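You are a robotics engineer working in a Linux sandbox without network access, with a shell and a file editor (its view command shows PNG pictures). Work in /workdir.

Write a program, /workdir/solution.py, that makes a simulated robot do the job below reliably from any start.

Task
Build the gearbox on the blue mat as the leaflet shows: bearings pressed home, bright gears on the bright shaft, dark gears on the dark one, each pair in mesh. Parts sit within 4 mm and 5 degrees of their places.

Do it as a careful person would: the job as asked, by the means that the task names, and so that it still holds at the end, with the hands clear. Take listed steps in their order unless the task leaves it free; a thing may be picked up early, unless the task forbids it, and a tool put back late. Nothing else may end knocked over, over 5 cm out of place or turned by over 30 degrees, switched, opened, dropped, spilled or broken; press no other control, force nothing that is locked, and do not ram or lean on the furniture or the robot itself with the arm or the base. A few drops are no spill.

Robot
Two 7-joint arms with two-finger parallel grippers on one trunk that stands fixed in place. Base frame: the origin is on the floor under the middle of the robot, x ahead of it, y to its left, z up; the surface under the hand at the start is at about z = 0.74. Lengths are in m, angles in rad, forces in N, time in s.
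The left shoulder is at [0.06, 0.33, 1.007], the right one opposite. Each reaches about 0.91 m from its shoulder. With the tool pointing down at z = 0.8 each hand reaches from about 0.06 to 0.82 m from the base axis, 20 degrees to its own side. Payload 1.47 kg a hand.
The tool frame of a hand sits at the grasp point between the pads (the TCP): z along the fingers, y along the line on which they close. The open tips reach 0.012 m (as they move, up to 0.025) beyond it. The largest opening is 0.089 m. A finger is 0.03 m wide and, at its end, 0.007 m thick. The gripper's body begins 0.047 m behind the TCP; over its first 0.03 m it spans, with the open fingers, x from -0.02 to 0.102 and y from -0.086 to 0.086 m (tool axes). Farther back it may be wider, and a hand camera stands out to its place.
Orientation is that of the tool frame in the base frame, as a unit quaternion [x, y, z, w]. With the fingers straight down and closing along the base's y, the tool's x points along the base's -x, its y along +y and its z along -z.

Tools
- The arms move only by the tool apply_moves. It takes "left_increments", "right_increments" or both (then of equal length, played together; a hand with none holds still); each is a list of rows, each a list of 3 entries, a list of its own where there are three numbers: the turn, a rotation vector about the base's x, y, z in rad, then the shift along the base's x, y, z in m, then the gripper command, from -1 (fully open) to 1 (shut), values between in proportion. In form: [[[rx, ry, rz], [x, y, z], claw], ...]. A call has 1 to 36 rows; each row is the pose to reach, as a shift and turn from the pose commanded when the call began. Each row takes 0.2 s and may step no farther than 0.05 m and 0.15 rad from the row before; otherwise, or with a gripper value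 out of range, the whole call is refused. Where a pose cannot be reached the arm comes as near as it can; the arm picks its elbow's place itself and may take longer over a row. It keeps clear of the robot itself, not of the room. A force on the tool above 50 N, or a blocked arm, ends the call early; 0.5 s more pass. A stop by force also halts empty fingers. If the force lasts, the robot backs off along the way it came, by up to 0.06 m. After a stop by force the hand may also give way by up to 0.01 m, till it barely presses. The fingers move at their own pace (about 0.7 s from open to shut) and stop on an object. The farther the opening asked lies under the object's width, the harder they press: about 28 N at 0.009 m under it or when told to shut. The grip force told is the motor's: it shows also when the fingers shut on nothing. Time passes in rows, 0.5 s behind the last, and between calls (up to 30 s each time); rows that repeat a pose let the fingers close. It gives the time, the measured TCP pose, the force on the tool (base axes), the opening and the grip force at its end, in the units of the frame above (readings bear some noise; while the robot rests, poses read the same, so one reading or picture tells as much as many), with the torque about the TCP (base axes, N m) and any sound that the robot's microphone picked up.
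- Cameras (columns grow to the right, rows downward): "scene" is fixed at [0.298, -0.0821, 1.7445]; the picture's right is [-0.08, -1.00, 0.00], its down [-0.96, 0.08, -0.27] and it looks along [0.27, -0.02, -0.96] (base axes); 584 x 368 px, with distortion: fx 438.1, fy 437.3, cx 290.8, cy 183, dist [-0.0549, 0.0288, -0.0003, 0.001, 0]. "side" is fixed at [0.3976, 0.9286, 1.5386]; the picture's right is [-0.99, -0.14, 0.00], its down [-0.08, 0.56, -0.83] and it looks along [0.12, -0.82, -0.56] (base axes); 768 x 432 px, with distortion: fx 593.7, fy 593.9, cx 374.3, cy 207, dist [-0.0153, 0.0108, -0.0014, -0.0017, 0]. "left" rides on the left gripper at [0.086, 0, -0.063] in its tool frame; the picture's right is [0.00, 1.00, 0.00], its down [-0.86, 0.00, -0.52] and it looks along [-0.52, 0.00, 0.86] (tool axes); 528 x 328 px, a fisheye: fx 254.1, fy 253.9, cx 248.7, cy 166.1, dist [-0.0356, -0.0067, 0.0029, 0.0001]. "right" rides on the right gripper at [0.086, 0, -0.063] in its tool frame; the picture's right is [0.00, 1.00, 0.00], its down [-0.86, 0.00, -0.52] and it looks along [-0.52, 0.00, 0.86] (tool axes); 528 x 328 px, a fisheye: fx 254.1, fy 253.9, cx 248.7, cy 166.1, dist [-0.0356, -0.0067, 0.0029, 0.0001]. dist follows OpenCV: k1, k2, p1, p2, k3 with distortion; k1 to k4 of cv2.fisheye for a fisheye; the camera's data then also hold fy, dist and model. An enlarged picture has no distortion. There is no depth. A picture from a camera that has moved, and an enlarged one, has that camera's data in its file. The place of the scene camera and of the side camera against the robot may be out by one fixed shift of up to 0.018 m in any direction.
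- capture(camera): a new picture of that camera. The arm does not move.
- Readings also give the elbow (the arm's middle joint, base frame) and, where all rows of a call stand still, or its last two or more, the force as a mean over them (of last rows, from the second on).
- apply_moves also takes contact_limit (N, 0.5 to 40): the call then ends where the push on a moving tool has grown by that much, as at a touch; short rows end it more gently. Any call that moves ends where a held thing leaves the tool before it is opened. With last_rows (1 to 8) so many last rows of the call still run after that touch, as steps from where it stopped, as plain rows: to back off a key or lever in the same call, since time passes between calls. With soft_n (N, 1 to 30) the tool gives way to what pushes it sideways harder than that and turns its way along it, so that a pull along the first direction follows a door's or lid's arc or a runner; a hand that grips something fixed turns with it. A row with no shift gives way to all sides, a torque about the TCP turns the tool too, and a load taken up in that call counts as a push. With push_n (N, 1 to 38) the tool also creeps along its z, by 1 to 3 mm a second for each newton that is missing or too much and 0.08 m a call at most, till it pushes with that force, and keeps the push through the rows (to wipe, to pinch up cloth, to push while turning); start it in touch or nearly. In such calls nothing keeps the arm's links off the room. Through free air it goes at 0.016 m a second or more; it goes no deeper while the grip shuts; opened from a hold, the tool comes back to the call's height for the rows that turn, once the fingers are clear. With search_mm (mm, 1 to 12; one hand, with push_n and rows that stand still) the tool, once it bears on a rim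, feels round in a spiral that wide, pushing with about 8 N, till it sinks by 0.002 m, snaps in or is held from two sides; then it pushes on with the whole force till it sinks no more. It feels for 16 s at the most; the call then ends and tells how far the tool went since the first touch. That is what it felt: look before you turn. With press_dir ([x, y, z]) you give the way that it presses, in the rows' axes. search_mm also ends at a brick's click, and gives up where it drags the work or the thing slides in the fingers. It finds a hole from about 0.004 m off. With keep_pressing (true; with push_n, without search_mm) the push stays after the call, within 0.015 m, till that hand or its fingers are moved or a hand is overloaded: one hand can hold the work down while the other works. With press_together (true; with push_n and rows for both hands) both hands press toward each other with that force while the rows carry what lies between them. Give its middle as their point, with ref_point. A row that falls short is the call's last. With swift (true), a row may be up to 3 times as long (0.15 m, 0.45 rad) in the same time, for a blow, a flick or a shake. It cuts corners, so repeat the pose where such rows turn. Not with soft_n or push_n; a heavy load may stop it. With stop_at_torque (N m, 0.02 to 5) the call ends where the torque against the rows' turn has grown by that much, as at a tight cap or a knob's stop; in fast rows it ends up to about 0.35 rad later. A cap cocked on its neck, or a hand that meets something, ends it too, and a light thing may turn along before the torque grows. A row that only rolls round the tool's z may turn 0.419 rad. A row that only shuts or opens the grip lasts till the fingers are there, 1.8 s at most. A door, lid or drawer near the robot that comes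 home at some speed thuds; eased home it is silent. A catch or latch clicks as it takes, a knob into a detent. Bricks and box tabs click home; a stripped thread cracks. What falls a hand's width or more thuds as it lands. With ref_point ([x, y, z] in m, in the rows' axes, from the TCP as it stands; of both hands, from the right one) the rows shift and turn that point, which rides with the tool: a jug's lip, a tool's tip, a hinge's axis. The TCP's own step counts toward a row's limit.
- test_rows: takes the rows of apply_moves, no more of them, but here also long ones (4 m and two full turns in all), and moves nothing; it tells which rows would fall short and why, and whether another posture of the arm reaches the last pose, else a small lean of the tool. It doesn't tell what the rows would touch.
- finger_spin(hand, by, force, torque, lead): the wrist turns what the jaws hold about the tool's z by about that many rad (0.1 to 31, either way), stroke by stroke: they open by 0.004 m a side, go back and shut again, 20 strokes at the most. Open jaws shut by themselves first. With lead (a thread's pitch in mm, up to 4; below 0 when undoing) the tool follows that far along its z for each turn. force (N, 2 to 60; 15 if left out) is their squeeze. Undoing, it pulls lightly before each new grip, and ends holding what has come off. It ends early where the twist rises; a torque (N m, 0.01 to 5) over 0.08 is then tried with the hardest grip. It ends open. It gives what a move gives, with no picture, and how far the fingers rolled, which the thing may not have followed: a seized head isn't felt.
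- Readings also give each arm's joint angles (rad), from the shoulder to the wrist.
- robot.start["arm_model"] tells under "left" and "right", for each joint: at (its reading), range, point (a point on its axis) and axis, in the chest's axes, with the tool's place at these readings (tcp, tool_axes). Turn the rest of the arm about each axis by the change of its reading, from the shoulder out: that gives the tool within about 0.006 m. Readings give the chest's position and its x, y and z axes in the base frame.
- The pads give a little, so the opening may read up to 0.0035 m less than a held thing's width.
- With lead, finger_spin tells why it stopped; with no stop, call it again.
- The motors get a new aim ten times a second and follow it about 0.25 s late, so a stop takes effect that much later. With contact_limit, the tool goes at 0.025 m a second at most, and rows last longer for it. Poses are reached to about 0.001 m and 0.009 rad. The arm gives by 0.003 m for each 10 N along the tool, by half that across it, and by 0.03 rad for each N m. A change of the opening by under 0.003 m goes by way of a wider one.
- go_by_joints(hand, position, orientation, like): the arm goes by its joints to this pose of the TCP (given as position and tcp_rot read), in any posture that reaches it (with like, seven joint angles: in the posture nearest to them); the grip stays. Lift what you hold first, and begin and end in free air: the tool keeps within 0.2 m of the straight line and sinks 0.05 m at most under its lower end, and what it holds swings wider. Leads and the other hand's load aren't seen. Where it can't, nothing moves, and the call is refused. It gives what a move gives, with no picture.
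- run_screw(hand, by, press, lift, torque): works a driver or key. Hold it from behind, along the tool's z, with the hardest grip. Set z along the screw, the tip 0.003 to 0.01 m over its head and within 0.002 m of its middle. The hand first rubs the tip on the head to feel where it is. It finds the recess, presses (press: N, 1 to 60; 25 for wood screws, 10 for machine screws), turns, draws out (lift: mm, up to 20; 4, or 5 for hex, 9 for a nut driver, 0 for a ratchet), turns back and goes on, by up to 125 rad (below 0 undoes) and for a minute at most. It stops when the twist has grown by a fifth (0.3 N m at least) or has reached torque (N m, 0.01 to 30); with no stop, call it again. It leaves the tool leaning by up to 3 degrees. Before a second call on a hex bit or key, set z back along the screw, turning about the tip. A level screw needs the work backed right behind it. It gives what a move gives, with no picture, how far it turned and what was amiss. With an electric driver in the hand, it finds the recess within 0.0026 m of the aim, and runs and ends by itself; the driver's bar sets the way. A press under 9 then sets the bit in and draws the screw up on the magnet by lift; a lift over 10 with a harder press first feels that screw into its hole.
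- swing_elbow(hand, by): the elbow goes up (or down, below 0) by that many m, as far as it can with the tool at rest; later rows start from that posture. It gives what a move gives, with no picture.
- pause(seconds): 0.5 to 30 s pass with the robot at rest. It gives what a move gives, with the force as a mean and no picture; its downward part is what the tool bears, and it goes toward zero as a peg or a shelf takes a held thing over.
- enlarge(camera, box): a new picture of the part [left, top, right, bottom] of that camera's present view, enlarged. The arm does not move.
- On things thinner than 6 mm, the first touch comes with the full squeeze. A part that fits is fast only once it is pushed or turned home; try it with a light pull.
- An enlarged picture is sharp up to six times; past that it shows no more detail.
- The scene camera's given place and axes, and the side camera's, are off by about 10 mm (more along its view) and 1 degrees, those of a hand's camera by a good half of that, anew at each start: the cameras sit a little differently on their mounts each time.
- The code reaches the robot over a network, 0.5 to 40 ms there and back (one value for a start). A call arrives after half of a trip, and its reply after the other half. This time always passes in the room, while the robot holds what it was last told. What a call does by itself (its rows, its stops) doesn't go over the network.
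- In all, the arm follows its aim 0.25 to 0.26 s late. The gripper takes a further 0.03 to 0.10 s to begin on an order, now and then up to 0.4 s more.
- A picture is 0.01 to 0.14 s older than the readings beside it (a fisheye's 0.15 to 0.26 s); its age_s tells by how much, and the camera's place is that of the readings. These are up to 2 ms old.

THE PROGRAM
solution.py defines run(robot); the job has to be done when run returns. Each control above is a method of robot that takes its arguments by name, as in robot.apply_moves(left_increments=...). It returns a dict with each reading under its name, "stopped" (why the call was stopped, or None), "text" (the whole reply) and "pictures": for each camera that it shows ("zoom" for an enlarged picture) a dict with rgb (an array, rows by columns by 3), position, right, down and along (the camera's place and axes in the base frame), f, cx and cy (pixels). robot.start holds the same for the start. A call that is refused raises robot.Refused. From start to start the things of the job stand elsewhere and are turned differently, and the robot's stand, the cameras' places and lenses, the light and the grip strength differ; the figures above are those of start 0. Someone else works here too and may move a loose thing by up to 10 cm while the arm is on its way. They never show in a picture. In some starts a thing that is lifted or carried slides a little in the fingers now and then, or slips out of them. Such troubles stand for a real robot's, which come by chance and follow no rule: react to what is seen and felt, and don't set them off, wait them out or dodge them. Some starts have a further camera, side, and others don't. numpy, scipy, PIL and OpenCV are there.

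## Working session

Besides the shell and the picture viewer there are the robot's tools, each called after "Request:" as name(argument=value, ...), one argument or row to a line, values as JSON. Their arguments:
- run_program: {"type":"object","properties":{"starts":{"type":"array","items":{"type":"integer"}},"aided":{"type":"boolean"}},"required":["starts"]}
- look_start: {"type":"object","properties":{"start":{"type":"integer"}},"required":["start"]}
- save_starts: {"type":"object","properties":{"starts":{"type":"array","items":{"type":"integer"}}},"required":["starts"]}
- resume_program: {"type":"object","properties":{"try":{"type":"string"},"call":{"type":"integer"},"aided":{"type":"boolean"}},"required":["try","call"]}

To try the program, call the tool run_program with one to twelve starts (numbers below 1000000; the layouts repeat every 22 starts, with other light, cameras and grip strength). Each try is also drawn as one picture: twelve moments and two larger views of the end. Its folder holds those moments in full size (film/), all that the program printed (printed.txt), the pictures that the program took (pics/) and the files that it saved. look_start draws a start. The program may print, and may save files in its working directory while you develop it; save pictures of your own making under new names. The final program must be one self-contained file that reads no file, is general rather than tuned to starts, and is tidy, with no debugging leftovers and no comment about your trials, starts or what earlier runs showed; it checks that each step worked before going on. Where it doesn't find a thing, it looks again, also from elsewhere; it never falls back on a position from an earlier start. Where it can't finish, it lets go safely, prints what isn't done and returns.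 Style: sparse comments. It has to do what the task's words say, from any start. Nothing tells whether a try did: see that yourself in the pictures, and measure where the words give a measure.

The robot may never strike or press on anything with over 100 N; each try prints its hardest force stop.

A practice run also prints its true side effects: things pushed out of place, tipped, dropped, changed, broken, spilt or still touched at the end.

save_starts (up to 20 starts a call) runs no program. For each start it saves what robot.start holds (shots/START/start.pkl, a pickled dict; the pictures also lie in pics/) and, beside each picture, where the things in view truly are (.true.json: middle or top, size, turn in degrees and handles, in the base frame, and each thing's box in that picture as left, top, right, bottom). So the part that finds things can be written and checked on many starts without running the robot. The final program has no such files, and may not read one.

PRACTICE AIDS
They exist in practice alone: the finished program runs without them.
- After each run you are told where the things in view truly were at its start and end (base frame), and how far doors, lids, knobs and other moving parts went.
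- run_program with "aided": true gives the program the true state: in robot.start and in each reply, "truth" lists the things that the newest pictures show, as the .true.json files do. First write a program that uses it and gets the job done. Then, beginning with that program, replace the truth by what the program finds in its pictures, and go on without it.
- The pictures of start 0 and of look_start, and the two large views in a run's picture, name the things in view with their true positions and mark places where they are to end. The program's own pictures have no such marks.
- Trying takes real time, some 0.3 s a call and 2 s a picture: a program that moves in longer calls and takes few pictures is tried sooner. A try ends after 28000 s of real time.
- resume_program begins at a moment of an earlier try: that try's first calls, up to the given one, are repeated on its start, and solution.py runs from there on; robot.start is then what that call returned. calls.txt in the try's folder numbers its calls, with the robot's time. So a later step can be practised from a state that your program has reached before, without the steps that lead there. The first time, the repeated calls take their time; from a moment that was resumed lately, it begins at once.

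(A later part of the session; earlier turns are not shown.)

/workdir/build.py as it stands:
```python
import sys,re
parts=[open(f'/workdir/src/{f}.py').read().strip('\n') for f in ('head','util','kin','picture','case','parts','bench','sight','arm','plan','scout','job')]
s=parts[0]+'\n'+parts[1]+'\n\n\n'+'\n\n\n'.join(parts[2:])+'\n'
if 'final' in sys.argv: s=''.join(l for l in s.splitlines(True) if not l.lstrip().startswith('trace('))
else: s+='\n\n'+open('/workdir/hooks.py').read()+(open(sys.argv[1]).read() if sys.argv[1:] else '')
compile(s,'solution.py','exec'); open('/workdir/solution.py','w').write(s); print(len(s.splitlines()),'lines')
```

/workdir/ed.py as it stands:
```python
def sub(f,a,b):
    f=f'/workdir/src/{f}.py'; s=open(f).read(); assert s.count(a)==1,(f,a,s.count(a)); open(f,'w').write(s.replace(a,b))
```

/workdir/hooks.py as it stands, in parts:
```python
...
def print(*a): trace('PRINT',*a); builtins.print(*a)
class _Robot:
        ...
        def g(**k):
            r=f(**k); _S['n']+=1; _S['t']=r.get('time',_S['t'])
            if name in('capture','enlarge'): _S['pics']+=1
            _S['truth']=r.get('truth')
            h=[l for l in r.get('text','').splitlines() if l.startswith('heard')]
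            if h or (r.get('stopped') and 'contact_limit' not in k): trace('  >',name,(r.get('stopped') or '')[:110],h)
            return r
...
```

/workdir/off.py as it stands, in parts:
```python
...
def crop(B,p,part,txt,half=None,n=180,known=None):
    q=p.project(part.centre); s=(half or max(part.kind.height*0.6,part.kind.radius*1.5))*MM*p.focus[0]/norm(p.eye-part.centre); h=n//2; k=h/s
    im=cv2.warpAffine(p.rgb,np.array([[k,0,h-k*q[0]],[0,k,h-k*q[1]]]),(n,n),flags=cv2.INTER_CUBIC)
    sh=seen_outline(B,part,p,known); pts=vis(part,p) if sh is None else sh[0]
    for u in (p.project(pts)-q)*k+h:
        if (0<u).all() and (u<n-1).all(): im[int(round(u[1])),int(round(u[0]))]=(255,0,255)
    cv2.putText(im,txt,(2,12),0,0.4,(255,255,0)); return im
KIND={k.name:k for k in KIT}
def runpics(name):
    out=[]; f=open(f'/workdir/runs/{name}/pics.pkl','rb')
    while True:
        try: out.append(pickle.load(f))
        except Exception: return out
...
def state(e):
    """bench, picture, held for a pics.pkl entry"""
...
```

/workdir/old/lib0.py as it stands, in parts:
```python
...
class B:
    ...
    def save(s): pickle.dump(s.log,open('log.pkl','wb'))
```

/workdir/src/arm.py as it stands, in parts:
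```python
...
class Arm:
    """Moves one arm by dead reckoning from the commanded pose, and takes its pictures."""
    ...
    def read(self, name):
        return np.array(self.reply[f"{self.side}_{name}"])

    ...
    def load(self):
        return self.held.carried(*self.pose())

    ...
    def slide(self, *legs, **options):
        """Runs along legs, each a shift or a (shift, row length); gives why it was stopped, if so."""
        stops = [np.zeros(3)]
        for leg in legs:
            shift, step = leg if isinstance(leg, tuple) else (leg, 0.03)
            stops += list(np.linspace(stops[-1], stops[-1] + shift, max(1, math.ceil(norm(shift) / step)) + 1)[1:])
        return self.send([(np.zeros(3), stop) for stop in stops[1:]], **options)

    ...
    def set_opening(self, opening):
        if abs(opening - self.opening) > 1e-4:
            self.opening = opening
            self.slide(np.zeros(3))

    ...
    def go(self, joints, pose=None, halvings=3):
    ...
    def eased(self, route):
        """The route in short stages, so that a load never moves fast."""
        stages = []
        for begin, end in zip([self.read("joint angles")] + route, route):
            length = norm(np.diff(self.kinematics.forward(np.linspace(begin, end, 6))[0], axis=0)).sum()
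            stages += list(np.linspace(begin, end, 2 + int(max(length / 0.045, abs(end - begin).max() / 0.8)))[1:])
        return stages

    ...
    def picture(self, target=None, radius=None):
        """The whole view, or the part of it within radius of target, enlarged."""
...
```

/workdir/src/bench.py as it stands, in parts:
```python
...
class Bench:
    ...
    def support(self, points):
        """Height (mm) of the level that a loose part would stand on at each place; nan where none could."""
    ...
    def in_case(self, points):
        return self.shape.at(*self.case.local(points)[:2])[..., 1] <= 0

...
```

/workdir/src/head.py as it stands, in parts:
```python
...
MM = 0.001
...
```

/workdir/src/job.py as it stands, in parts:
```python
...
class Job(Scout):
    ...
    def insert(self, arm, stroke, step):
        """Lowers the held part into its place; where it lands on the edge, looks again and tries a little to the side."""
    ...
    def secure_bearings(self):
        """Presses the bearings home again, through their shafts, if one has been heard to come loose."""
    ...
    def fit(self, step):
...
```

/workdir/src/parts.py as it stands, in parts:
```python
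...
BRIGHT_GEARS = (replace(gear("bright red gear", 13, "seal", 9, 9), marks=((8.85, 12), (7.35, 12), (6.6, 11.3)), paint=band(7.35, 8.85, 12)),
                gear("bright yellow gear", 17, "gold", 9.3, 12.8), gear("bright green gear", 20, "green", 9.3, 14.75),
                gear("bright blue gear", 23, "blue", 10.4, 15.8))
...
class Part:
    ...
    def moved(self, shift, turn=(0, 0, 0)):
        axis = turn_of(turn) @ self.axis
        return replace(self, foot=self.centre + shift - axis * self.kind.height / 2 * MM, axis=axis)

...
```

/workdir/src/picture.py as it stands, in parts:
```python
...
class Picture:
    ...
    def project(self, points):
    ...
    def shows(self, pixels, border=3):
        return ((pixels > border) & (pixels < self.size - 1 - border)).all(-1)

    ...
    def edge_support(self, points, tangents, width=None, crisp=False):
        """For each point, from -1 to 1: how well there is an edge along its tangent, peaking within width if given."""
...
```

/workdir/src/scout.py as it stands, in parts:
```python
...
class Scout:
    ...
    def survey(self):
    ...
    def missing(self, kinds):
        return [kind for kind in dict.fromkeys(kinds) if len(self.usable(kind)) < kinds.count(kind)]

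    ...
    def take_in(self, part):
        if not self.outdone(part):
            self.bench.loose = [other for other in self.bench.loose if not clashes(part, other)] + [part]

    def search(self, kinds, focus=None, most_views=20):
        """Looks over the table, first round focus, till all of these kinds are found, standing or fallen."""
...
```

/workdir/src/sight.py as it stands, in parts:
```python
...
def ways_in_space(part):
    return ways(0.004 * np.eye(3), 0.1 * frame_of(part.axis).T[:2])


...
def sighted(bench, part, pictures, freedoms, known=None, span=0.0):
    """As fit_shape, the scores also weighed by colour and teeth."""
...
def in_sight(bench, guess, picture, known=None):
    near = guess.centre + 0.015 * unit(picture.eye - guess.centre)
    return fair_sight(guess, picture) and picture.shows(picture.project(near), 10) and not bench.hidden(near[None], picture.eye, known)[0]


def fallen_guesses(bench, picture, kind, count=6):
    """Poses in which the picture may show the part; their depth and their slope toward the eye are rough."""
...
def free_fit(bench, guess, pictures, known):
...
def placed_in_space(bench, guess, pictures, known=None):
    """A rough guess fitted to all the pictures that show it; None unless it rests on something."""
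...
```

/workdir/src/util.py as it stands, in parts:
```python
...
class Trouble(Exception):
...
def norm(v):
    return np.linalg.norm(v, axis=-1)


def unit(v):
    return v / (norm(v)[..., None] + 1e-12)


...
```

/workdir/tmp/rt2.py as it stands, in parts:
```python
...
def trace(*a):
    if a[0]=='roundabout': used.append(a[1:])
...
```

```bash
cd /workdir && cat > tmp/eg3.py <<'EOF'
import sys; sys.path.insert(0,'/workdir')
exec(open('/workdir/off.py').read())
E=runpics('039_start2211'); K=KIND['dark green gear']; ax=unit(np.array([0.135,0.99,0.0])); g=Part(K,np.array([0.6095,-0.0064,0.7954])-ax*0.006,ax); ims=[]
for i,e in enumerate(E[:56],1):
    B,p,_=state(e)
    if p.shows(p.project(g.centre),10):
        ok=in_sight(B,g,p); r=sighted(B,g,[p],0.3*ways_in_space(g))
        G=fallen_guesses(B,p,K,30) if ok else []
        rank=[(k,abs(x.axis@ax).round(2),int(norm(x.centre-g.centre)*1e3)) for k,x in enumerate(G) if norm(unit(x.centre-p.eye)-unit(g.centre-p.eye))<0.04]
        print(i,ok,'d%.2f face%.2f'%(norm(p.eye-g.centre),abs(unit(p.eye-g.centre)@ax)),r and round(r.score,2),rank,flush=True)
        ims.append(crop(B,p,g,str(i),half=50,n=200))
ims+=[ims[0]*0]*(-len(ims)%6)
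Image.fromarray(np.vstack([np.hstack(ims[i:i+6]) for i in range(0,len(ims),6)])).save('/workdir/tmp/m.png')
EOF
timeout 550 python tmp/eg3.py
```

```text
1 True d0.28 face0.00 0.26 [(6, 0.29, 15)]
2 True d0.29 face0.04 0.28 [(0, 0.99, 24)]
8 True d0.34 face0.44 0.33 [(1, 0.93, 82)]
9 True d0.25 face0.27 0.19 [(0, 0.93, 17), (14, 0.88, 9)]
10 True d0.29 face0.28 0.11 []
11 True d0.23 face0.48 0.47 [(0, 1.0, 5), (5, 0.32, 9)]
15 True d0.28 face0.03 0.22 [(9, 0.98, 33)]
16 True d0.28 face0.18 0.28 [(12, 0.95, 10), (15, 0.99, 19), (16, 0.95, 2)]
23 True d0.33 face0.31 0.22 [(7, 0.99, 10)]
29 True d0.28 face0.05 0.18 [(3, 0.99, 14), (6, 0.19, 13)]
30 True d0.28 face0.43 0.4 [(3, 0.99, 7), (8, 0.69, 10)]
35 True d0.30 face0.05 0.31 [(1, 0.99, 14), (8, 0.98, 13)]
41 True d0.34 face0.56 0.37 [(0, 1.0, 4), (9, 0.59, 100), (26, 0.1, 13)]
44 True d0.28 face0.03 0.28 [(18, 0.32, 15)]
45 True d0.29 face0.18 0.25 [(5, 0.99, 20), (10, 0.97, 25), (18, 0.85, 2)]
52 True d0.33 face0.31 0.21 [(2, 0.99, 10)]
54 True d0.22 face0.71 0.21 [(1, 0.12, 16), (3, 0.05, 35), (6, 0.29, 16), (7, 0.9, 17), (10, 0.21, 31)]
55 True d0.22 face0.54 0.84 [(0, 1.0, 2), (1, 0.26, 7), (2, 0.97, 32), (7, 0.91, 16)]
56 True d0.22 face0.53 0.44 [(0, 0.45, 17), (1, 1.0, 16)]
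```

View /workdir/tmp/m.png

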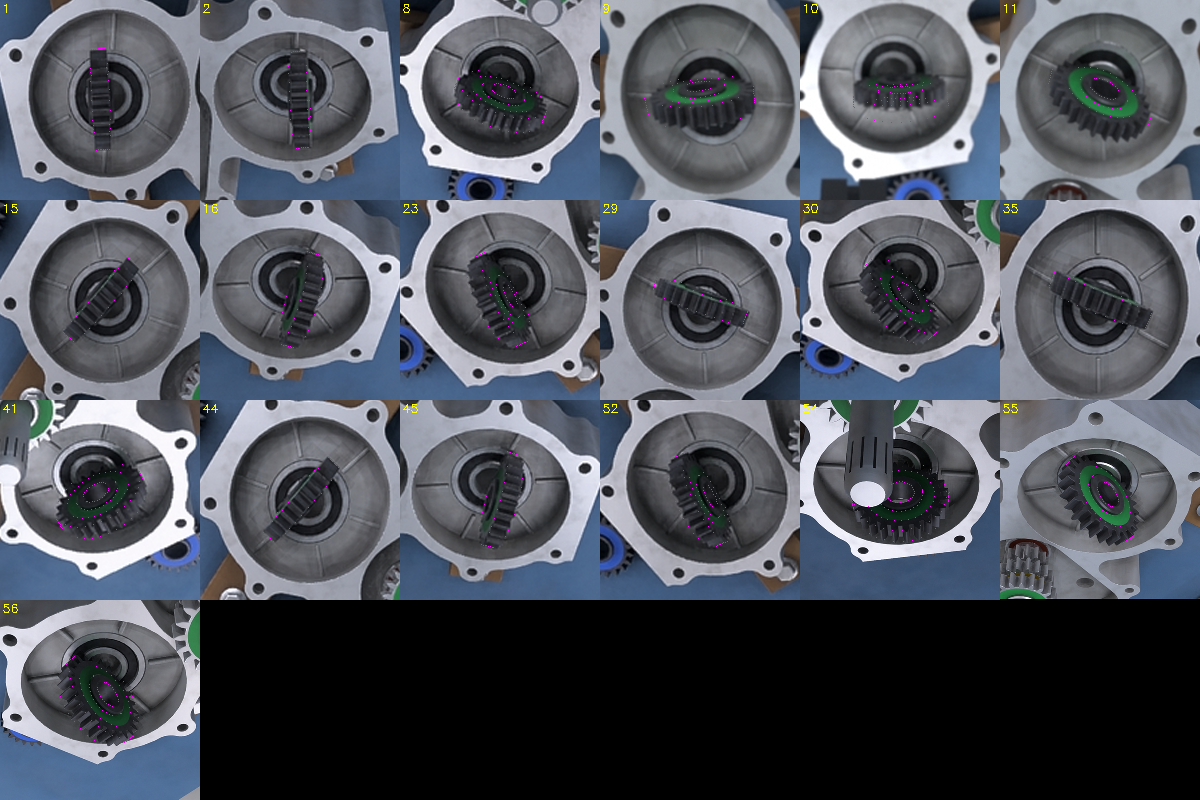

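```bash
cd /workdir && cat > tmp/eg4.py <<'EOF'
import sys; sys.path.insert(0,'/workdir')
exec(open('/workdir/off.py').read())
E=runpics('039_start2211'); K=KIND['dark green gear']; ax=unit(np.array([0.135,0.99,0.0])); g=Part(K,np.array([0.6095,-0.0064,0.7954])-ax*0.006,ax)
f=lambda g: g and f"{((g.centre-[0.6095,-0.0064,0.7954])*1e3).round(1)} ax{g.axis} "+str([round(s,2) for s,_ in g.sights])
for S in ((2,1),(8,2,1),(23,16,15),(30,29),(35,30,29),(41,35,30,29),(52,45,44)):
    ps=[state(E[i-1])[1] for i in S]; B=state(E[S[0]-1])[0]; print(S,'true',f(sighted(B,g,ps,ways_in_space(g))))
    for x in fallen_guesses(B,ps[0],K,8):
        if norm(unit(x.centre-ps[0].eye)-unit(g.centre-ps[0].eye))<0.04:
            print('  guess',f(x),'\n     free',f(free_fit(B,x,ps,None)),'\n     placed',f(placed_in_space(B,x,ps)),flush=True)
EOF
timeout 550 python tmp/eg4.py
```

```text
(2, 1) true [-0.2 -0.4 -0.1] ax[ 0.13  0.99 -0.02] [0.18, 0.23]
  guess [ 20.5  -2.1 -13.1] ax[0.04 1.   0.03] [] 
     free [ 4.8 -0.3  5.5] ax[-0.67  0.19  0.72] [0.0, 0.0] 
     placed [ 20.9  -1.5 -14. ] ax[0.05 1.   0.06] [0.2, 0.14]
(8, 2, 1) true [-0.5 -0.2  0.4] ax[ 0.12  0.99 -0.01] [0.32, 0.28, 0.42]
  guess [ -1.2 -39.8  72.8] ax[ 0.02 -0.94 -0.33] [] 
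     free [ -2.1 -36.6  64.4] ax[-0.05 -0.98  0.17] [0.0, 0.0, 0.0] 
     placed None
(23, 16, 15) true [-0.3  0.1 -0. ] ax[0.12 0.99 0.01] [0.21, 0.16, 0.2]
  guess [-3.4  2.3 -9.9] ax[-0.2  -0.98  0.08] [] 
     free [-0.3 -0.3  0.1] ax[-0.11 -0.99  0.03] [0.27, 0.14, 0.13] 
     placed [-0.3 -0.3  0.1] ax[-0.11 -0.99  0.03] [0.27, 0.14, 0.13]
(30, 29) true [ 0.6 -0.8  2.4] ax[0.13 0.99 0.01] [0.36, 0.29]
  guess [-2.5  4.2 -6.1] ax[-0.06 -0.99 -0.11] [] 
     free [ 1.2 -0.8 -2.7] ax[-0.12 -0.99 -0.03] [0.0, 0.0] 
     placed [-2.   3.3 -5.7] ax[-0.07 -0.99 -0.07] [0.16, 0.0]
(35, 30, 29) true [-0.  -0.7  1.4] ax[ 0.11  0.99 -0.03] [0.26, 0.41, 0.08]
  guess [-11.3   4.2   7.5] ax[0.25 0.96 0.09] [] 
     free [-12.    3.2  -7. ] ax[0.26 0.96 0.09] [0.17, 0.0, 0.11] 
     placed [-10.2   4.2   7. ] ax[0.24 0.96 0.13] [0.06, 0.0, 0.22]
(41, 35, 30, 29) true [-0.   0.2  0.6] ax[0.13 0.99 0.01] [0.33, 0.28, 0.37, 0.0]
  guess [-0.   2.5 -3.6] ax[-0.04 -1.    0.01] [] 
     free [  7.1   9.1 -14.1] ax[-0.27 -0.91  0.33] [0.04, 0.03, 0.0, 0.03] 
     placed [ 0.1  2.4 -3.1] ax[-0.03 -1.    0.01] [0.27, 0.0, 0.16, 0.0]
(52, 45, 44) true [ 0.1 -0.1  0.2] ax[0.13 0.99 0.02] [0.21, 0.14, 0.14]
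  guess [ -3.2   2.4 -10. ] ax[-0.23 -0.97  0.09] [] 
     free [ 0.1 -0.   0.1] ax[0.14 0.99 0.02] [0.18, 0.16, 0.12] 
     placed [ 0.1 -0.   0.1] ax[0.14 0.99 0.02] [0.18, 0.16, 0.12]
```

```bash
cd /workdir && grep -l DROP runs/*/log.txt; head -c 1800 tmp/ft.py; echo; echo ----; head -c 1500 tmp/rf.py; echo ----; grep -c 'examined' runs/03[3-7]*/log.txt | grep -v ':0'; grep -h 'left the tool\|slipped out' runs/03[3-7]*/log.txt | grep PRINT | wc -l; ls -d runs/03[3-7]* | wc -l
```

```text
runs/019_start0/log.txt
runs/019_start14/log.txt
runs/019_start2/log.txt
runs/019_start5/log.txt
import sys; sys.path.insert(0,'/workdir')
from off import *
src=open('tmp/f.py').read(); exec(src[src.index('C=['):src.index('ims=[]')])
ims=[]; TR=[]
for n,(r,kind,a,b,c,tilt) in enumerate(C):
    E=runpics('019_start'+r)[a-1:b]; P=[state(e)[1] for e in E]; B=state(E[-1])[0]; c=np.array(c)*MM
    ax=np.array([math.sin(math.radians(tilt)),0,math.cos(math.radians(tilt))]); g=Part(kind,c-ax*kind.height/2*MM,ax)
    g=best_pose(g,P,np.array([[x,y,0,0,0,t] for t in around(120) for x in(-.001,0,.001) for y in (-.001,0,.001)]))
    f=fit_shape(B,g,P,ways_in_space(g)); TR.append((f.foot,f.axis))
    s=''
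    for p in P:
        o=seen_outline(B,f,p)
        if o is None: s+=' | -'; continue
        su=p.edge_support(o[0],o[1],0.0007); s0=p.edge_support(o[0],o[1])
        s+=' | '+' '.join(f"{s0[o[2]==k].mean()*10:.0f}/{su[o[2]==k].mean()*10:.0f}" if (o[2]==k).any() else '-' for k in range(4))+f" p{paint_match(f,p):.1f}"
    print(n,kind.name,f"e{norm(f.centre-c)*1e3:.1f} t{math.degrees(math.acos(f.axis[2])):.0f}/{tilt} g{B.solid_gap(f.skin()).min()*1e3:.1f}",s)
    if n<12: ims+=[crop(B,p,f,f"{n}",n=190) for p in P]
pickle.dump(TR,open('tmp/ftrue.pkl','wb')); grid(ims,8)

----
exec(open('/workdir/off.py').read())
def trace(*a): pass
from mock import Mock
n=15
E=runpics(f'018_start{n}'); B,p,h=state(E[96]); m=Mock(n%22,ns); J=Job(m); J.bench=J.right.bench=J.left.bench=B
st=STEPS[11]; print(st.kind.name)
part=[g for g in B.loose if g.kind==st.kind][0]; J.park(J.left); J.right.position,J.right.rotation=p.tool()
pl=J.plan(part,st); a=J.right
print(pl.pick.joints,pl.place.joints, pl.pick.position, pl.place.position+pl.place.rise*UP)
a.go(pl.pick.joints,(pl.pick.position,pl.pick.rotation)); B.loose.remove(part); a.held=part.relative(*a.pose()); a.opening=pl.width-0.01
J.lift(a,pl.pick.rise); q0=a.read('joint angles'); print('lifted',a.position*1e3,q0)
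r=a.route(pl.place.position+pl.place.rise*UP,pl.place.rotation,pl.place.joints); print(r)
for q1 in r:
    Q=q0+np.linspace(0,1,15)[:,None]*(q1-q0); P,R,_=a.kinematics.forward(Q); q0=q1
    for x,y in zip(P,R): L=a.held.carried(x,y); b=L.balls(); print(L.foot*1e3,round((B.gap(b[:,:3])-b[:,3]).min()*1e3,1))
print([ (short(g),g.at(g.kind.height)*1e3) for g in B.fitted[2:4]])
print(E[98]['position'],state(E[98])[1].tool()[0])
----
runs/033_start0/log.txt:1
runs/033_start10/log.txt:1
runs/033_start11/log.txt:2
runs/033_start4/log.txt:2
runs/033_start5/log.txt:2
runs/034_start10/log.txt:1
runs/035_start20/log.txt:3
runs/035_start3/log.txt:3
runs/036_start20/log.txt:1
runs/037_start1106/log.txt:1
runs/037_start1108/log.txt:5
runs/037_start1118/log.txt:1
9
28
```

```bash
cd /workdir && for f in runs/03[3-7]*/log.txt; do grep -n 'PRINT.*\(left the tool\|slipped out\)' $f | cut -d: -f1 | while read n; do echo "== $f"; head -$n $f | grep ' plan ' | tail -1 | cut -c1-90; sed -n "$((n-1))p" $f | cut -c1-70;  tail -n +$n $f | grep ' plan \|Stopped' | head -1 | cut -c1-130; done; done
```

```text
== runs/033_start11/log.txt
634s #355 p97 plan bgreen@[682.5 108.4 746.2] s0.66x4 right c0.9 [c0.6 yaw0.39 p0.25 o49 d
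658s #369 p99   > go_by_joints stopped (right hand): the held thing le
676s #380 p104 plan bgreen@[ 733.4 -177.7  746.2] s0.77x2 right c0.1 [c0.1 yaw1.70 p-0.00 o49 d0.0] [c0.0 yaw1.70 p-0.00 o44 d0.0]
== runs/033_start4/log.txt
456s #275 p83 plan dyellow@[865.5 169.4 746.4] s0.92x2 left c5.4 [c2.0 yaw2.75 p-0.55 o62 
470s #283 p85   > go_by_joints stopped (left hand): the held thing lef
474s #288 p87 plan dyellow@[866.7 169.6 746.4] s0.95x2 left c5.5 [c2.0 yaw2.75 p-0.55 o62 d0.0] [c0.5 yaw2.49 p-0.55 o56 d0.0] hel
== runs/033_start5/log.txt
478s #275 p81 plan byellow@[456.4 -86.1 746.3] s0.71x2 right c0.1 [c0.0 yaw6.15 p-0.00 o44
495s #288 p83   > go_by_joints stopped (right hand): the held thing le
537s #311 p94 plan byellow@[584.  -96.6 800.6]ax[-0.11  0.11  0.99] s0.71x3 right c1.0 [c0.8 yaw3.01 p-0.00 o44 d0.0] [c0.3 yaw0.7
== runs/033_start5/log.txt
678s #397 p116 plan dgreen@[730.6 112.2 746.3] s0.89x2 right c2.2 [c1.7 yaw3.67 p-0.40 o56
692s #405 p118   > go_by_joints stopped (right hand): the held thing l
696s #410 p120 plan dgreen@[724.3  99.  746.3] s0.93x2 right c1.8 [c1.3 yaw3.67 p-0.40 o56 d0.0] [c0.5 yaw1.31 p-0.40 o51 d0.0] he
== runs/033_start5/log.txt
823s #500 p144 plan collar@[ 837.4 -393.2  744.8] s0.97x6 right c1.6 [c1.2 yaw5.63 p0.40 o
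847s #516 p146   > go_by_joints stopped (right hand): the held thing l
853s #521 p148 plan collar@[ 766.7 -199.3  744.8] s0.92x2 right c1.3 [c1.2 yaw0.00 p0.12 o32 d0.0] [c0.1 yaw0.00 p0.12 o26 d0.0] h
== runs/037_start1107/log.txt
593s #351 p102 plan dyellow@[570.9 150.7 746.3] s0.96x3 right c0.2 [c0.2 yaw4.19 p-0.00 o6
608s #360 p104   > go_by_joints stopped (right hand): the held thing l
612s #365 p106 plan dyellow@[535.6 162.4 746.3] s0.95x2 right c0.0 [c0.0 yaw4.19 p-0.00 o62 d0.0] [c0.0 yaw4.32 p-0.00 o56 d0.0] h
== runs/037_start1108/log.txt
429s #234 p73 plan dred@[383.5 192.3 746. ] s0.68x2 right c0.6 [c0.0 yaw4.19 p-0.00 o69 d0
448s #246 p75   > go_by_joints stopped (right hand): the held thing le
452s #251 p77 plan dred@[470.5  97.1 746. ] s0.89x2 right c0.6 [c0.0 yaw4.58 p-0.00 o69 d0.0] [c0.6 yaw4.58 p-0.00 o64 d4.5] held[
== runs/037_start1108/log.txt
619s #359 p107 plan bgreen@[519.5  17.9 746. ] s0.69x10 right c0.0 [c0.0 yaw5.37 p-0.00 o4
635s #371 p109   > go_by_joints stopped (right hand): the held thing l
710s #396 p120 plan bgreen@[253.1 -84.6 746. ] s0.75x2 right c0.0 [c0.0 yaw2.62 p-0.00 o49 d0.0] [c0.0 yaw2.36 p-0.00 o44 d0.0] he
== runs/037_start1108/log.txt
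899s #526 p155 plan collar@[ 536.  -413.9  744.5] s0.94x6 right c0.3 [c0.2 yaw0.26 p-0.00 
915s #537 p157   > go_by_joints stopped (right hand): the held thing l
919s #542 p159 plan collar@[ 571.  -347.5  744.5] s0.97x2 right c0.0 [c0.0 yaw3.01 p-0.00 o32 d0.0] [c0.0 yaw3.01 p-0.00 o26 d0.0]
```

```bash
cd /workdir && cat tmp/f.py; cat tmp/fc.py | head -30
```

```text
import sys; sys.path.insert(0,'/workdir')
from off import *
C=[('0',DARK_SHAFT,28,31,(629,-339,752),83),('0',SPINDLE,34,37,(829,-343,749),89),('0',DOWEL,40,43,(507,-283,745),90),('0',COLLAR,54,57,(429,-182,751),90),
('2',SPINDLE,32,35,(606,-355,748),94),('2',DOWEL,50,53,(510,-19,745),90),('5',SPINDLE,33,36,(566,-304,748),94),('5',DOWEL,45,48,(840,-418,745),90),
('14',BRIGHT_SHAFT,20,23,(769,-257,748),92),('14',DRUM,33,36,(579,-265,756),90),('14',DOWEL,39,42,(534,-270,745),90),('14',DOWEL,45,48,(539,-120,745),90),
('2',BRIGHT_GEARS[0],76,79,(395,30,746),0),('14',COLLAR,56,59,(600,-340,744),0)]
ims=[]
for n in [int(a) for a in sys.argv[1:]] or range(len(C)):
    r,kind,a,b,c,tilt=C[n]; E=runpics('019_start'+r)[a-1:b]; P=[state(e)[1] for e in E]; B=state(E[-1])[0]; c=np.array(c)*MM; out=[]
    for ps in (P[:2],P[2:],P[1:]):
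        t=time.time(); G=fallen_guesses(B,ps[0],kind); t1=time.time()
        F=[(i,placed_in_space(B,g,ps)) for i,g in enumerate(G)]; t2=time.time()
        F=sorted([(i,f) for i,f in F if f],key=lambda x:-x[1].score)
        rk=[i for i,g in enumerate(G) if norm(ps[0].project(g.centre)-ps[0].project(c))<20]
        out.append(f"rk{rk} {t1-t:.0f}+{t2-t1:.0f}s "+' '.join(f"[{f.score:.2f} e{norm(f.centre-c)*1e3:.1f} t{math.degrees(math.acos(f.axis[2])):.0f}]" for i,f in F[:2]))
        g=F[0][1] if F else G[0] if G else None
        if g: ims+=[crop(B,p,g,f"{n} {g.score if F else 0:.2f}") for p in ps[:1]]
    print(n,kind.name,tilt,' || '.join(out),flush=True)
grid(ims,9)
import sys; sys.path.insert(0,'/workdir')
from off import *
import off
src=open('tmp/f.py').read(); exec(src[src.index('C=['):src.index('ims=[]')])
TR=pickle.load(open('tmp/ftrue.pkl','rb')); ims=[]
code=open('src/sight.py').read(); code=code[code.index('def fallen_guesses'):code.index('def best_pose')].replace("    return guesses[:count]","    return guesses,{id(g):s for s,g in found}")
exec(code)
for n in [int(a) for a in sys.argv[1:]] or range(12):
    r,kind,a,b,c,tilt=C[n]; E=runpics('019_start'+r)[a-1:b]; P=[state(e)[1] for e in E]; B=state(E[-1])[0]; T=Part(kind,*TR[n]); s=''
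    for p in P:
        G,S=fallen_guesses(B,p,kind,10); rk=[i for i,g in enumerate(G) if norm(p.project(g.centre)-p.project(T.centre))<14]
        s+=f" | top{S[id(G[0])] if G else 0:.2f} "+(f"rk{rk[0]} {S[id(G[rk[0]])]:.2f}" if rk else 'none')
        if len(sys.argv)>1:
            im=p.rgb.copy()
            for i,g in enumerate(G[:4]): im=draw(p,vis(g,p),im,[(255,0,255),(255,255,0),(0,255,0),(0,255,255)][i])
            ims.append(im[64:-64,64:-64])
    print(n,kind.name,s,flush=True)
if ims: grid(ims,4)
```

```bash
cd /workdir && cat > tmp/reg.py <<'EOF'
import sys; sys.path.insert(0,'/workdir')
exec(open('/workdir/off.py').read())
src=open('tmp/f.py').read(); exec(src[src.index('C=['):src.index('ims=[]')])
cases=[]
for r,kind,a,b,c,tilt in C: cases+=[('019_start'+r,kind,c,S) for S in ((a,a+1),(a+2,a+3))]
cases+=[('039_start2211',KIND['dark green gear'],(609.5,-6.4,795.4),S) for S in ((2,1),(8,2,1),(23,16,15),(30,29),(35,30,29),(41,35,30,29),(52,45,44),(41,30,8))]
cases+=[('033_start5',KIND['bright yellow gear'],(584,-96.6,800.6),S) for S in ((85,84),(87,86,85),(92,91,90))]
cache={}
for name,kind,c,S in cases[int(sys.argv[1])::2]:
    if name not in cache: cache={name:runpics(name)}
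    E=cache[name]; ps=[state(E[i-1])[1] for i in S]; B=state(E[max(S)-1])[0]; c=np.array(c)*MM; B.loose=[g for g in B.loose if norm(g.centre-c)>0.015]
    F=sorted(filter(None,[placed_in_space(B,g,ps) for g in fallen_guesses(B,ps[0],kind)]),key=lambda f:-f.score)
    good=[f for f in F if norm(f.centre-c)<0.006]; bad=[f for f in F if norm(f.centre-c)>=0.006]
    print(name,kind.name,S,'good',good and f"{good[0].score:.2f} e{norm(good[0].centre-c)*1e3:.1f}",'bad',[round(f.score,2) for f in bad[:2]],flush=True)
EOF
for i in 0 1; do OMP_NUM_THREADS=1 timeout 550 python tmp/reg.py $i > tmp/regA$i.txt 2>&1 & done; wait; paste -d'\n' tmp/regA0.txt tmp/regA1.txt > tmp/regA.txt
cat > tmp/e5.py <<'EOF'
import sys; sys.path.insert(0,'/workdir')
from ed import sub
sub('sight','''    moved, total = part.moved(changes[:, :3], changes[:, 3:]), 0
''','''    moved, total, count = part.moved(changes[:, :3], changes[:, 3:]), 0, 0
''')
sub('sight','''        total = total + (picture.edge_support(points, tangents, crisp=True) * shown).sum(1) / (shown.sum(1) + 8)
    return replace(moved, foot=moved.foot[total.argmax()], axis=moved.axis[total.argmax()])
''','''        total, count = total + (picture.edge_support(points, tangents, crisp=True) * shown).sum(1), count + shown.sum(1) + 8
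    return replace(moved, foot=moved.foot[(total / count).argmax()], axis=moved.axis[(total / count).argmax()])
''')
sub('sight','''support.mean() if part.upright else (support.mean() + weakest) / 2''','''(support.mean() + weakest) / 2 if part.kind.slender and not part.upright else support.mean()''')
EOF
python tmp/e5.py
for i in 0 1; do OMP_NUM_THREADS=1 timeout 280 python tmp/reg.py $i > tmp/regB$i.txt 2>&1 & done; wait; paste -d'\n' tmp/regB0.txt tmp/regB1.txt | sed 's/.*good/good/' | paste tmp/regA.txt - | cut -c5-
```

```text
start0 dark shaft (28, 29) good 0.29 e4.9 bad [0.21, 0.05]	good 0.29 e4.9 bad [0.21, 0.05]
start0 dark shaft (30, 31) good 0.45 e0.9 bad []	good 0.45 e0.9 bad []
start0 spindle (34, 35) good [] bad [0.14]	good [] bad [0.16]
start0 spindle (36, 37) good 0.49 e1.1 bad []	good 0.49 e1.1 bad []
start0 dowel (40, 41) good 0.48 e0.9 bad [0.13, 0.12]	good 0.48 e0.9 bad [0.15, 0.13]
start0 dowel (42, 43) good 0.33 e0.8 bad [0.0, 0.0]	good 0.33 e0.8 bad [0.0, 0.0]
start0 collar (54, 55) good 0.61 e1.6 bad [0.62, 0.09]	good 0.69 e1.6 bad [0.62, 0.13]
start0 collar (56, 57) good 0.59 e1.3 bad [0.03]	good 0.62 e1.3 bad [0.08]
start2 spindle (32, 33) good 0.53 e0.7 bad [0.06, 0.0]	good 0.53 e0.7 bad [0.06, 0.0]
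start2 spindle (34, 35) good 0.57 e0.8 bad []	good 0.57 e0.8 bad []
start2 dowel (50, 51) good 0.50 e2.1 bad [0.4, 0.21]	good 0.50 e2.1 bad [0.4, 0.37]
start2 dowel (52, 53) good [] bad [0.18, 0.17]	good 0.37 e0.8 bad [0.17]
start5 spindle (33, 34) good 0.50 e1.2 bad [0.18, 0.11]	good 0.50 e1.2 bad [0.18, 0.11]
start5 spindle (35, 36) good 0.52 e1.2 bad [0.03, 0.0]	good 0.52 e1.2 bad [0.1, 0.01]
start5 dowel (45, 46) good 0.45 e2.4 bad [0.1]	good 0.45 e2.4 bad [0.1]
start5 dowel (47, 48) good 0.51 e1.8 bad []	good 0.51 e1.8 bad []
start14 bright shaft (20, 21) good 0.54 e2.4 bad []	good 0.54 e2.4 bad [0.26]
start14 bright shaft (22, 23) good [] bad [0.05, 0.01]	good [] bad [0.05, 0.01]
start14 shift drum (33, 34) good 0.68 e0.5 bad [0.11, 0.1]	good 0.68 e0.5 bad [0.11, 0.1]
start14 shift drum (35, 36) good 0.66 e0.5 bad []	good 0.66 e0.5 bad []
start14 dowel (39, 40) good 0.44 e0.7 bad [0.73, 0.12]	good 0.44 e0.7 bad [0.73, 0.12]
start14 dowel (41, 42) good 0.47 e0.7 bad [0.34, 0.23]	good 0.47 e0.7 bad [0.46, 0.23]
start14 dowel (45, 46) good [] bad [0.49, 0.3]	good [] bad [0.34, 0.3]
start14 dowel (47, 48) good 0.42 e0.7 bad [0.23, 0.22]	good 0.42 e0.7 bad [0.23, 0.22]
start2 bright red gear (76, 77) good 0.58 e0.3 bad [0.08, 0.0]	good 0.58 e0.3 bad [0.37, 0.0]
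start2 bright red gear (78, 79) good 0.66 e0.5 bad [0.18, 0.0]	good 0.66 e0.5 bad [0.31, 0.18]
start14 collar (56, 57) good 0.98 e1.0 bad []	good 0.98 e1.0 bad [0.2]
start14 collar (58, 59) good 0.96 e1.0 bad []	good 0.96 e1.0 bad []
start2211 dark green gear (2, 1) good [] bad [0.17, 0.14]	good [] bad [0.26, 0.21]
start2211 dark green gear (8, 2, 1) good [] bad [0.1]	good [] bad []
start2211 dark green gear (23, 16, 15) good [] bad [0.18, 0.0]	good [] bad [0.04, 0.0]
start2211 dark green gear (30, 29) good [] bad [0.08, 0.04]	good 0.45 e2.7 bad [0.1, 0.04]
start2211 dark green gear (35, 30, 29) good [] bad [0.29, 0.11]	good [] bad [0.42, 0.19]
start2211 dark green gear (41, 35, 30, 29) good 0.11 e3.9 bad [0.12, 0.0]	good 0.14 e3.9 bad [0.0]
start2211 dark green gear (52, 45, 44) good 0.15 e0.2 bad [0.07, 0.06]	good 0.26 e0.2 bad [0.32, 0.13]
start2211 dark green gear (41, 30, 8) good 0.44 e0.6 bad [0.24, 0.07]	good 0.56 e0.6 bad [0.27, 0.08]
start5 bright yellow gear (85, 84) good 0.74 e0.4 bad [0.0]	good 0.74 e0.4 bad [0.0]
start5 bright yellow gear (87, 86, 85) good 0.66 e0.5 bad [0.08, 0.05]	good 0.66 e0.5 bad [0.18, 0.11]
start5 bright yellow gear (92, 91, 90) good 0.69 e0.7 bad [0.08, 0.05]	good 0.69 e0.7 bad [0.13, 0.09]
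```

```bash
cd /workdir && cat > tmp/e6.py <<'EOF'
import sys; sys.path.insert(0,'/workdir')
from ed import sub
sub('sight','''        self.unseen[shown] *= 0.15
''','''        self.unseen[shown] *= np.where(self.bench.in_case(self.cells[shown]), 0.6, 0.15)
''')
sub('scout','''    def search(self, kinds, focus=None, most_views=20):''','''    def search(self, kinds, focus=None, most_views=40):''')
sub('scout','''        self.search(self.wanted, most_views=30)''','''        self.search(self.wanted, most_views=30)''')
sub('scout','''                self.take_in(part)
        return not self.missing(kinds)
''','''                self.take_in(part)
        self.recent = coverage.pictures[-12:]
        return not self.missing(kinds)
''')
sub('job','self.searches_left = 3','self.searches_left = 2')
EOF
python tmp/e6.py; cat > tmp/x_slip.py <<'EOF'
_rng=np.random.default_rng(int(time.time()*1e3)%2**31); _D={'armed':False}
def _follow(self,route,position,rotation):
    self.hover_height=0.0
    stages=route if self.held is None else self.eased(route); k=None
    if self.held is not None and _D['armed']:
        _D['armed']=False; k=int(len(stages)*_rng.random()**0.6)
    for i,joints in enumerate(stages):
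        self.go(joints,(position,rotation) if i==len(stages)-1 else None)
        if i==k:
            op=self.opening; trace('DROP',self.load(),i,len(stages))
            self.set_opening(self.width+0.006); self.slide(np.zeros(3),np.zeros(3)); self.set_opening(op)
            raise Trouble('dropped on purpose')
Arm.follow=_follow
def _build(self):
    self.survey(); bad=[]
    while self.todo:
        st=self.todo[0]; _D['armed']=_rng.random()<0.6
        if not any(st.place is b or st.place==b for b in bad):
            try: self.fit(st)
            except Trouble as t:
                print('FAILED',t); bad.append(st.place); self.lost.clear()
                T=_S.get('truth'); trace('FAILED',st.kind.name)
        self.todo.pop(0); self.secure_bearings()
Job.build=_build
EOF
python build.py tmp/x_slip.py
```

```text
2443 lines
```

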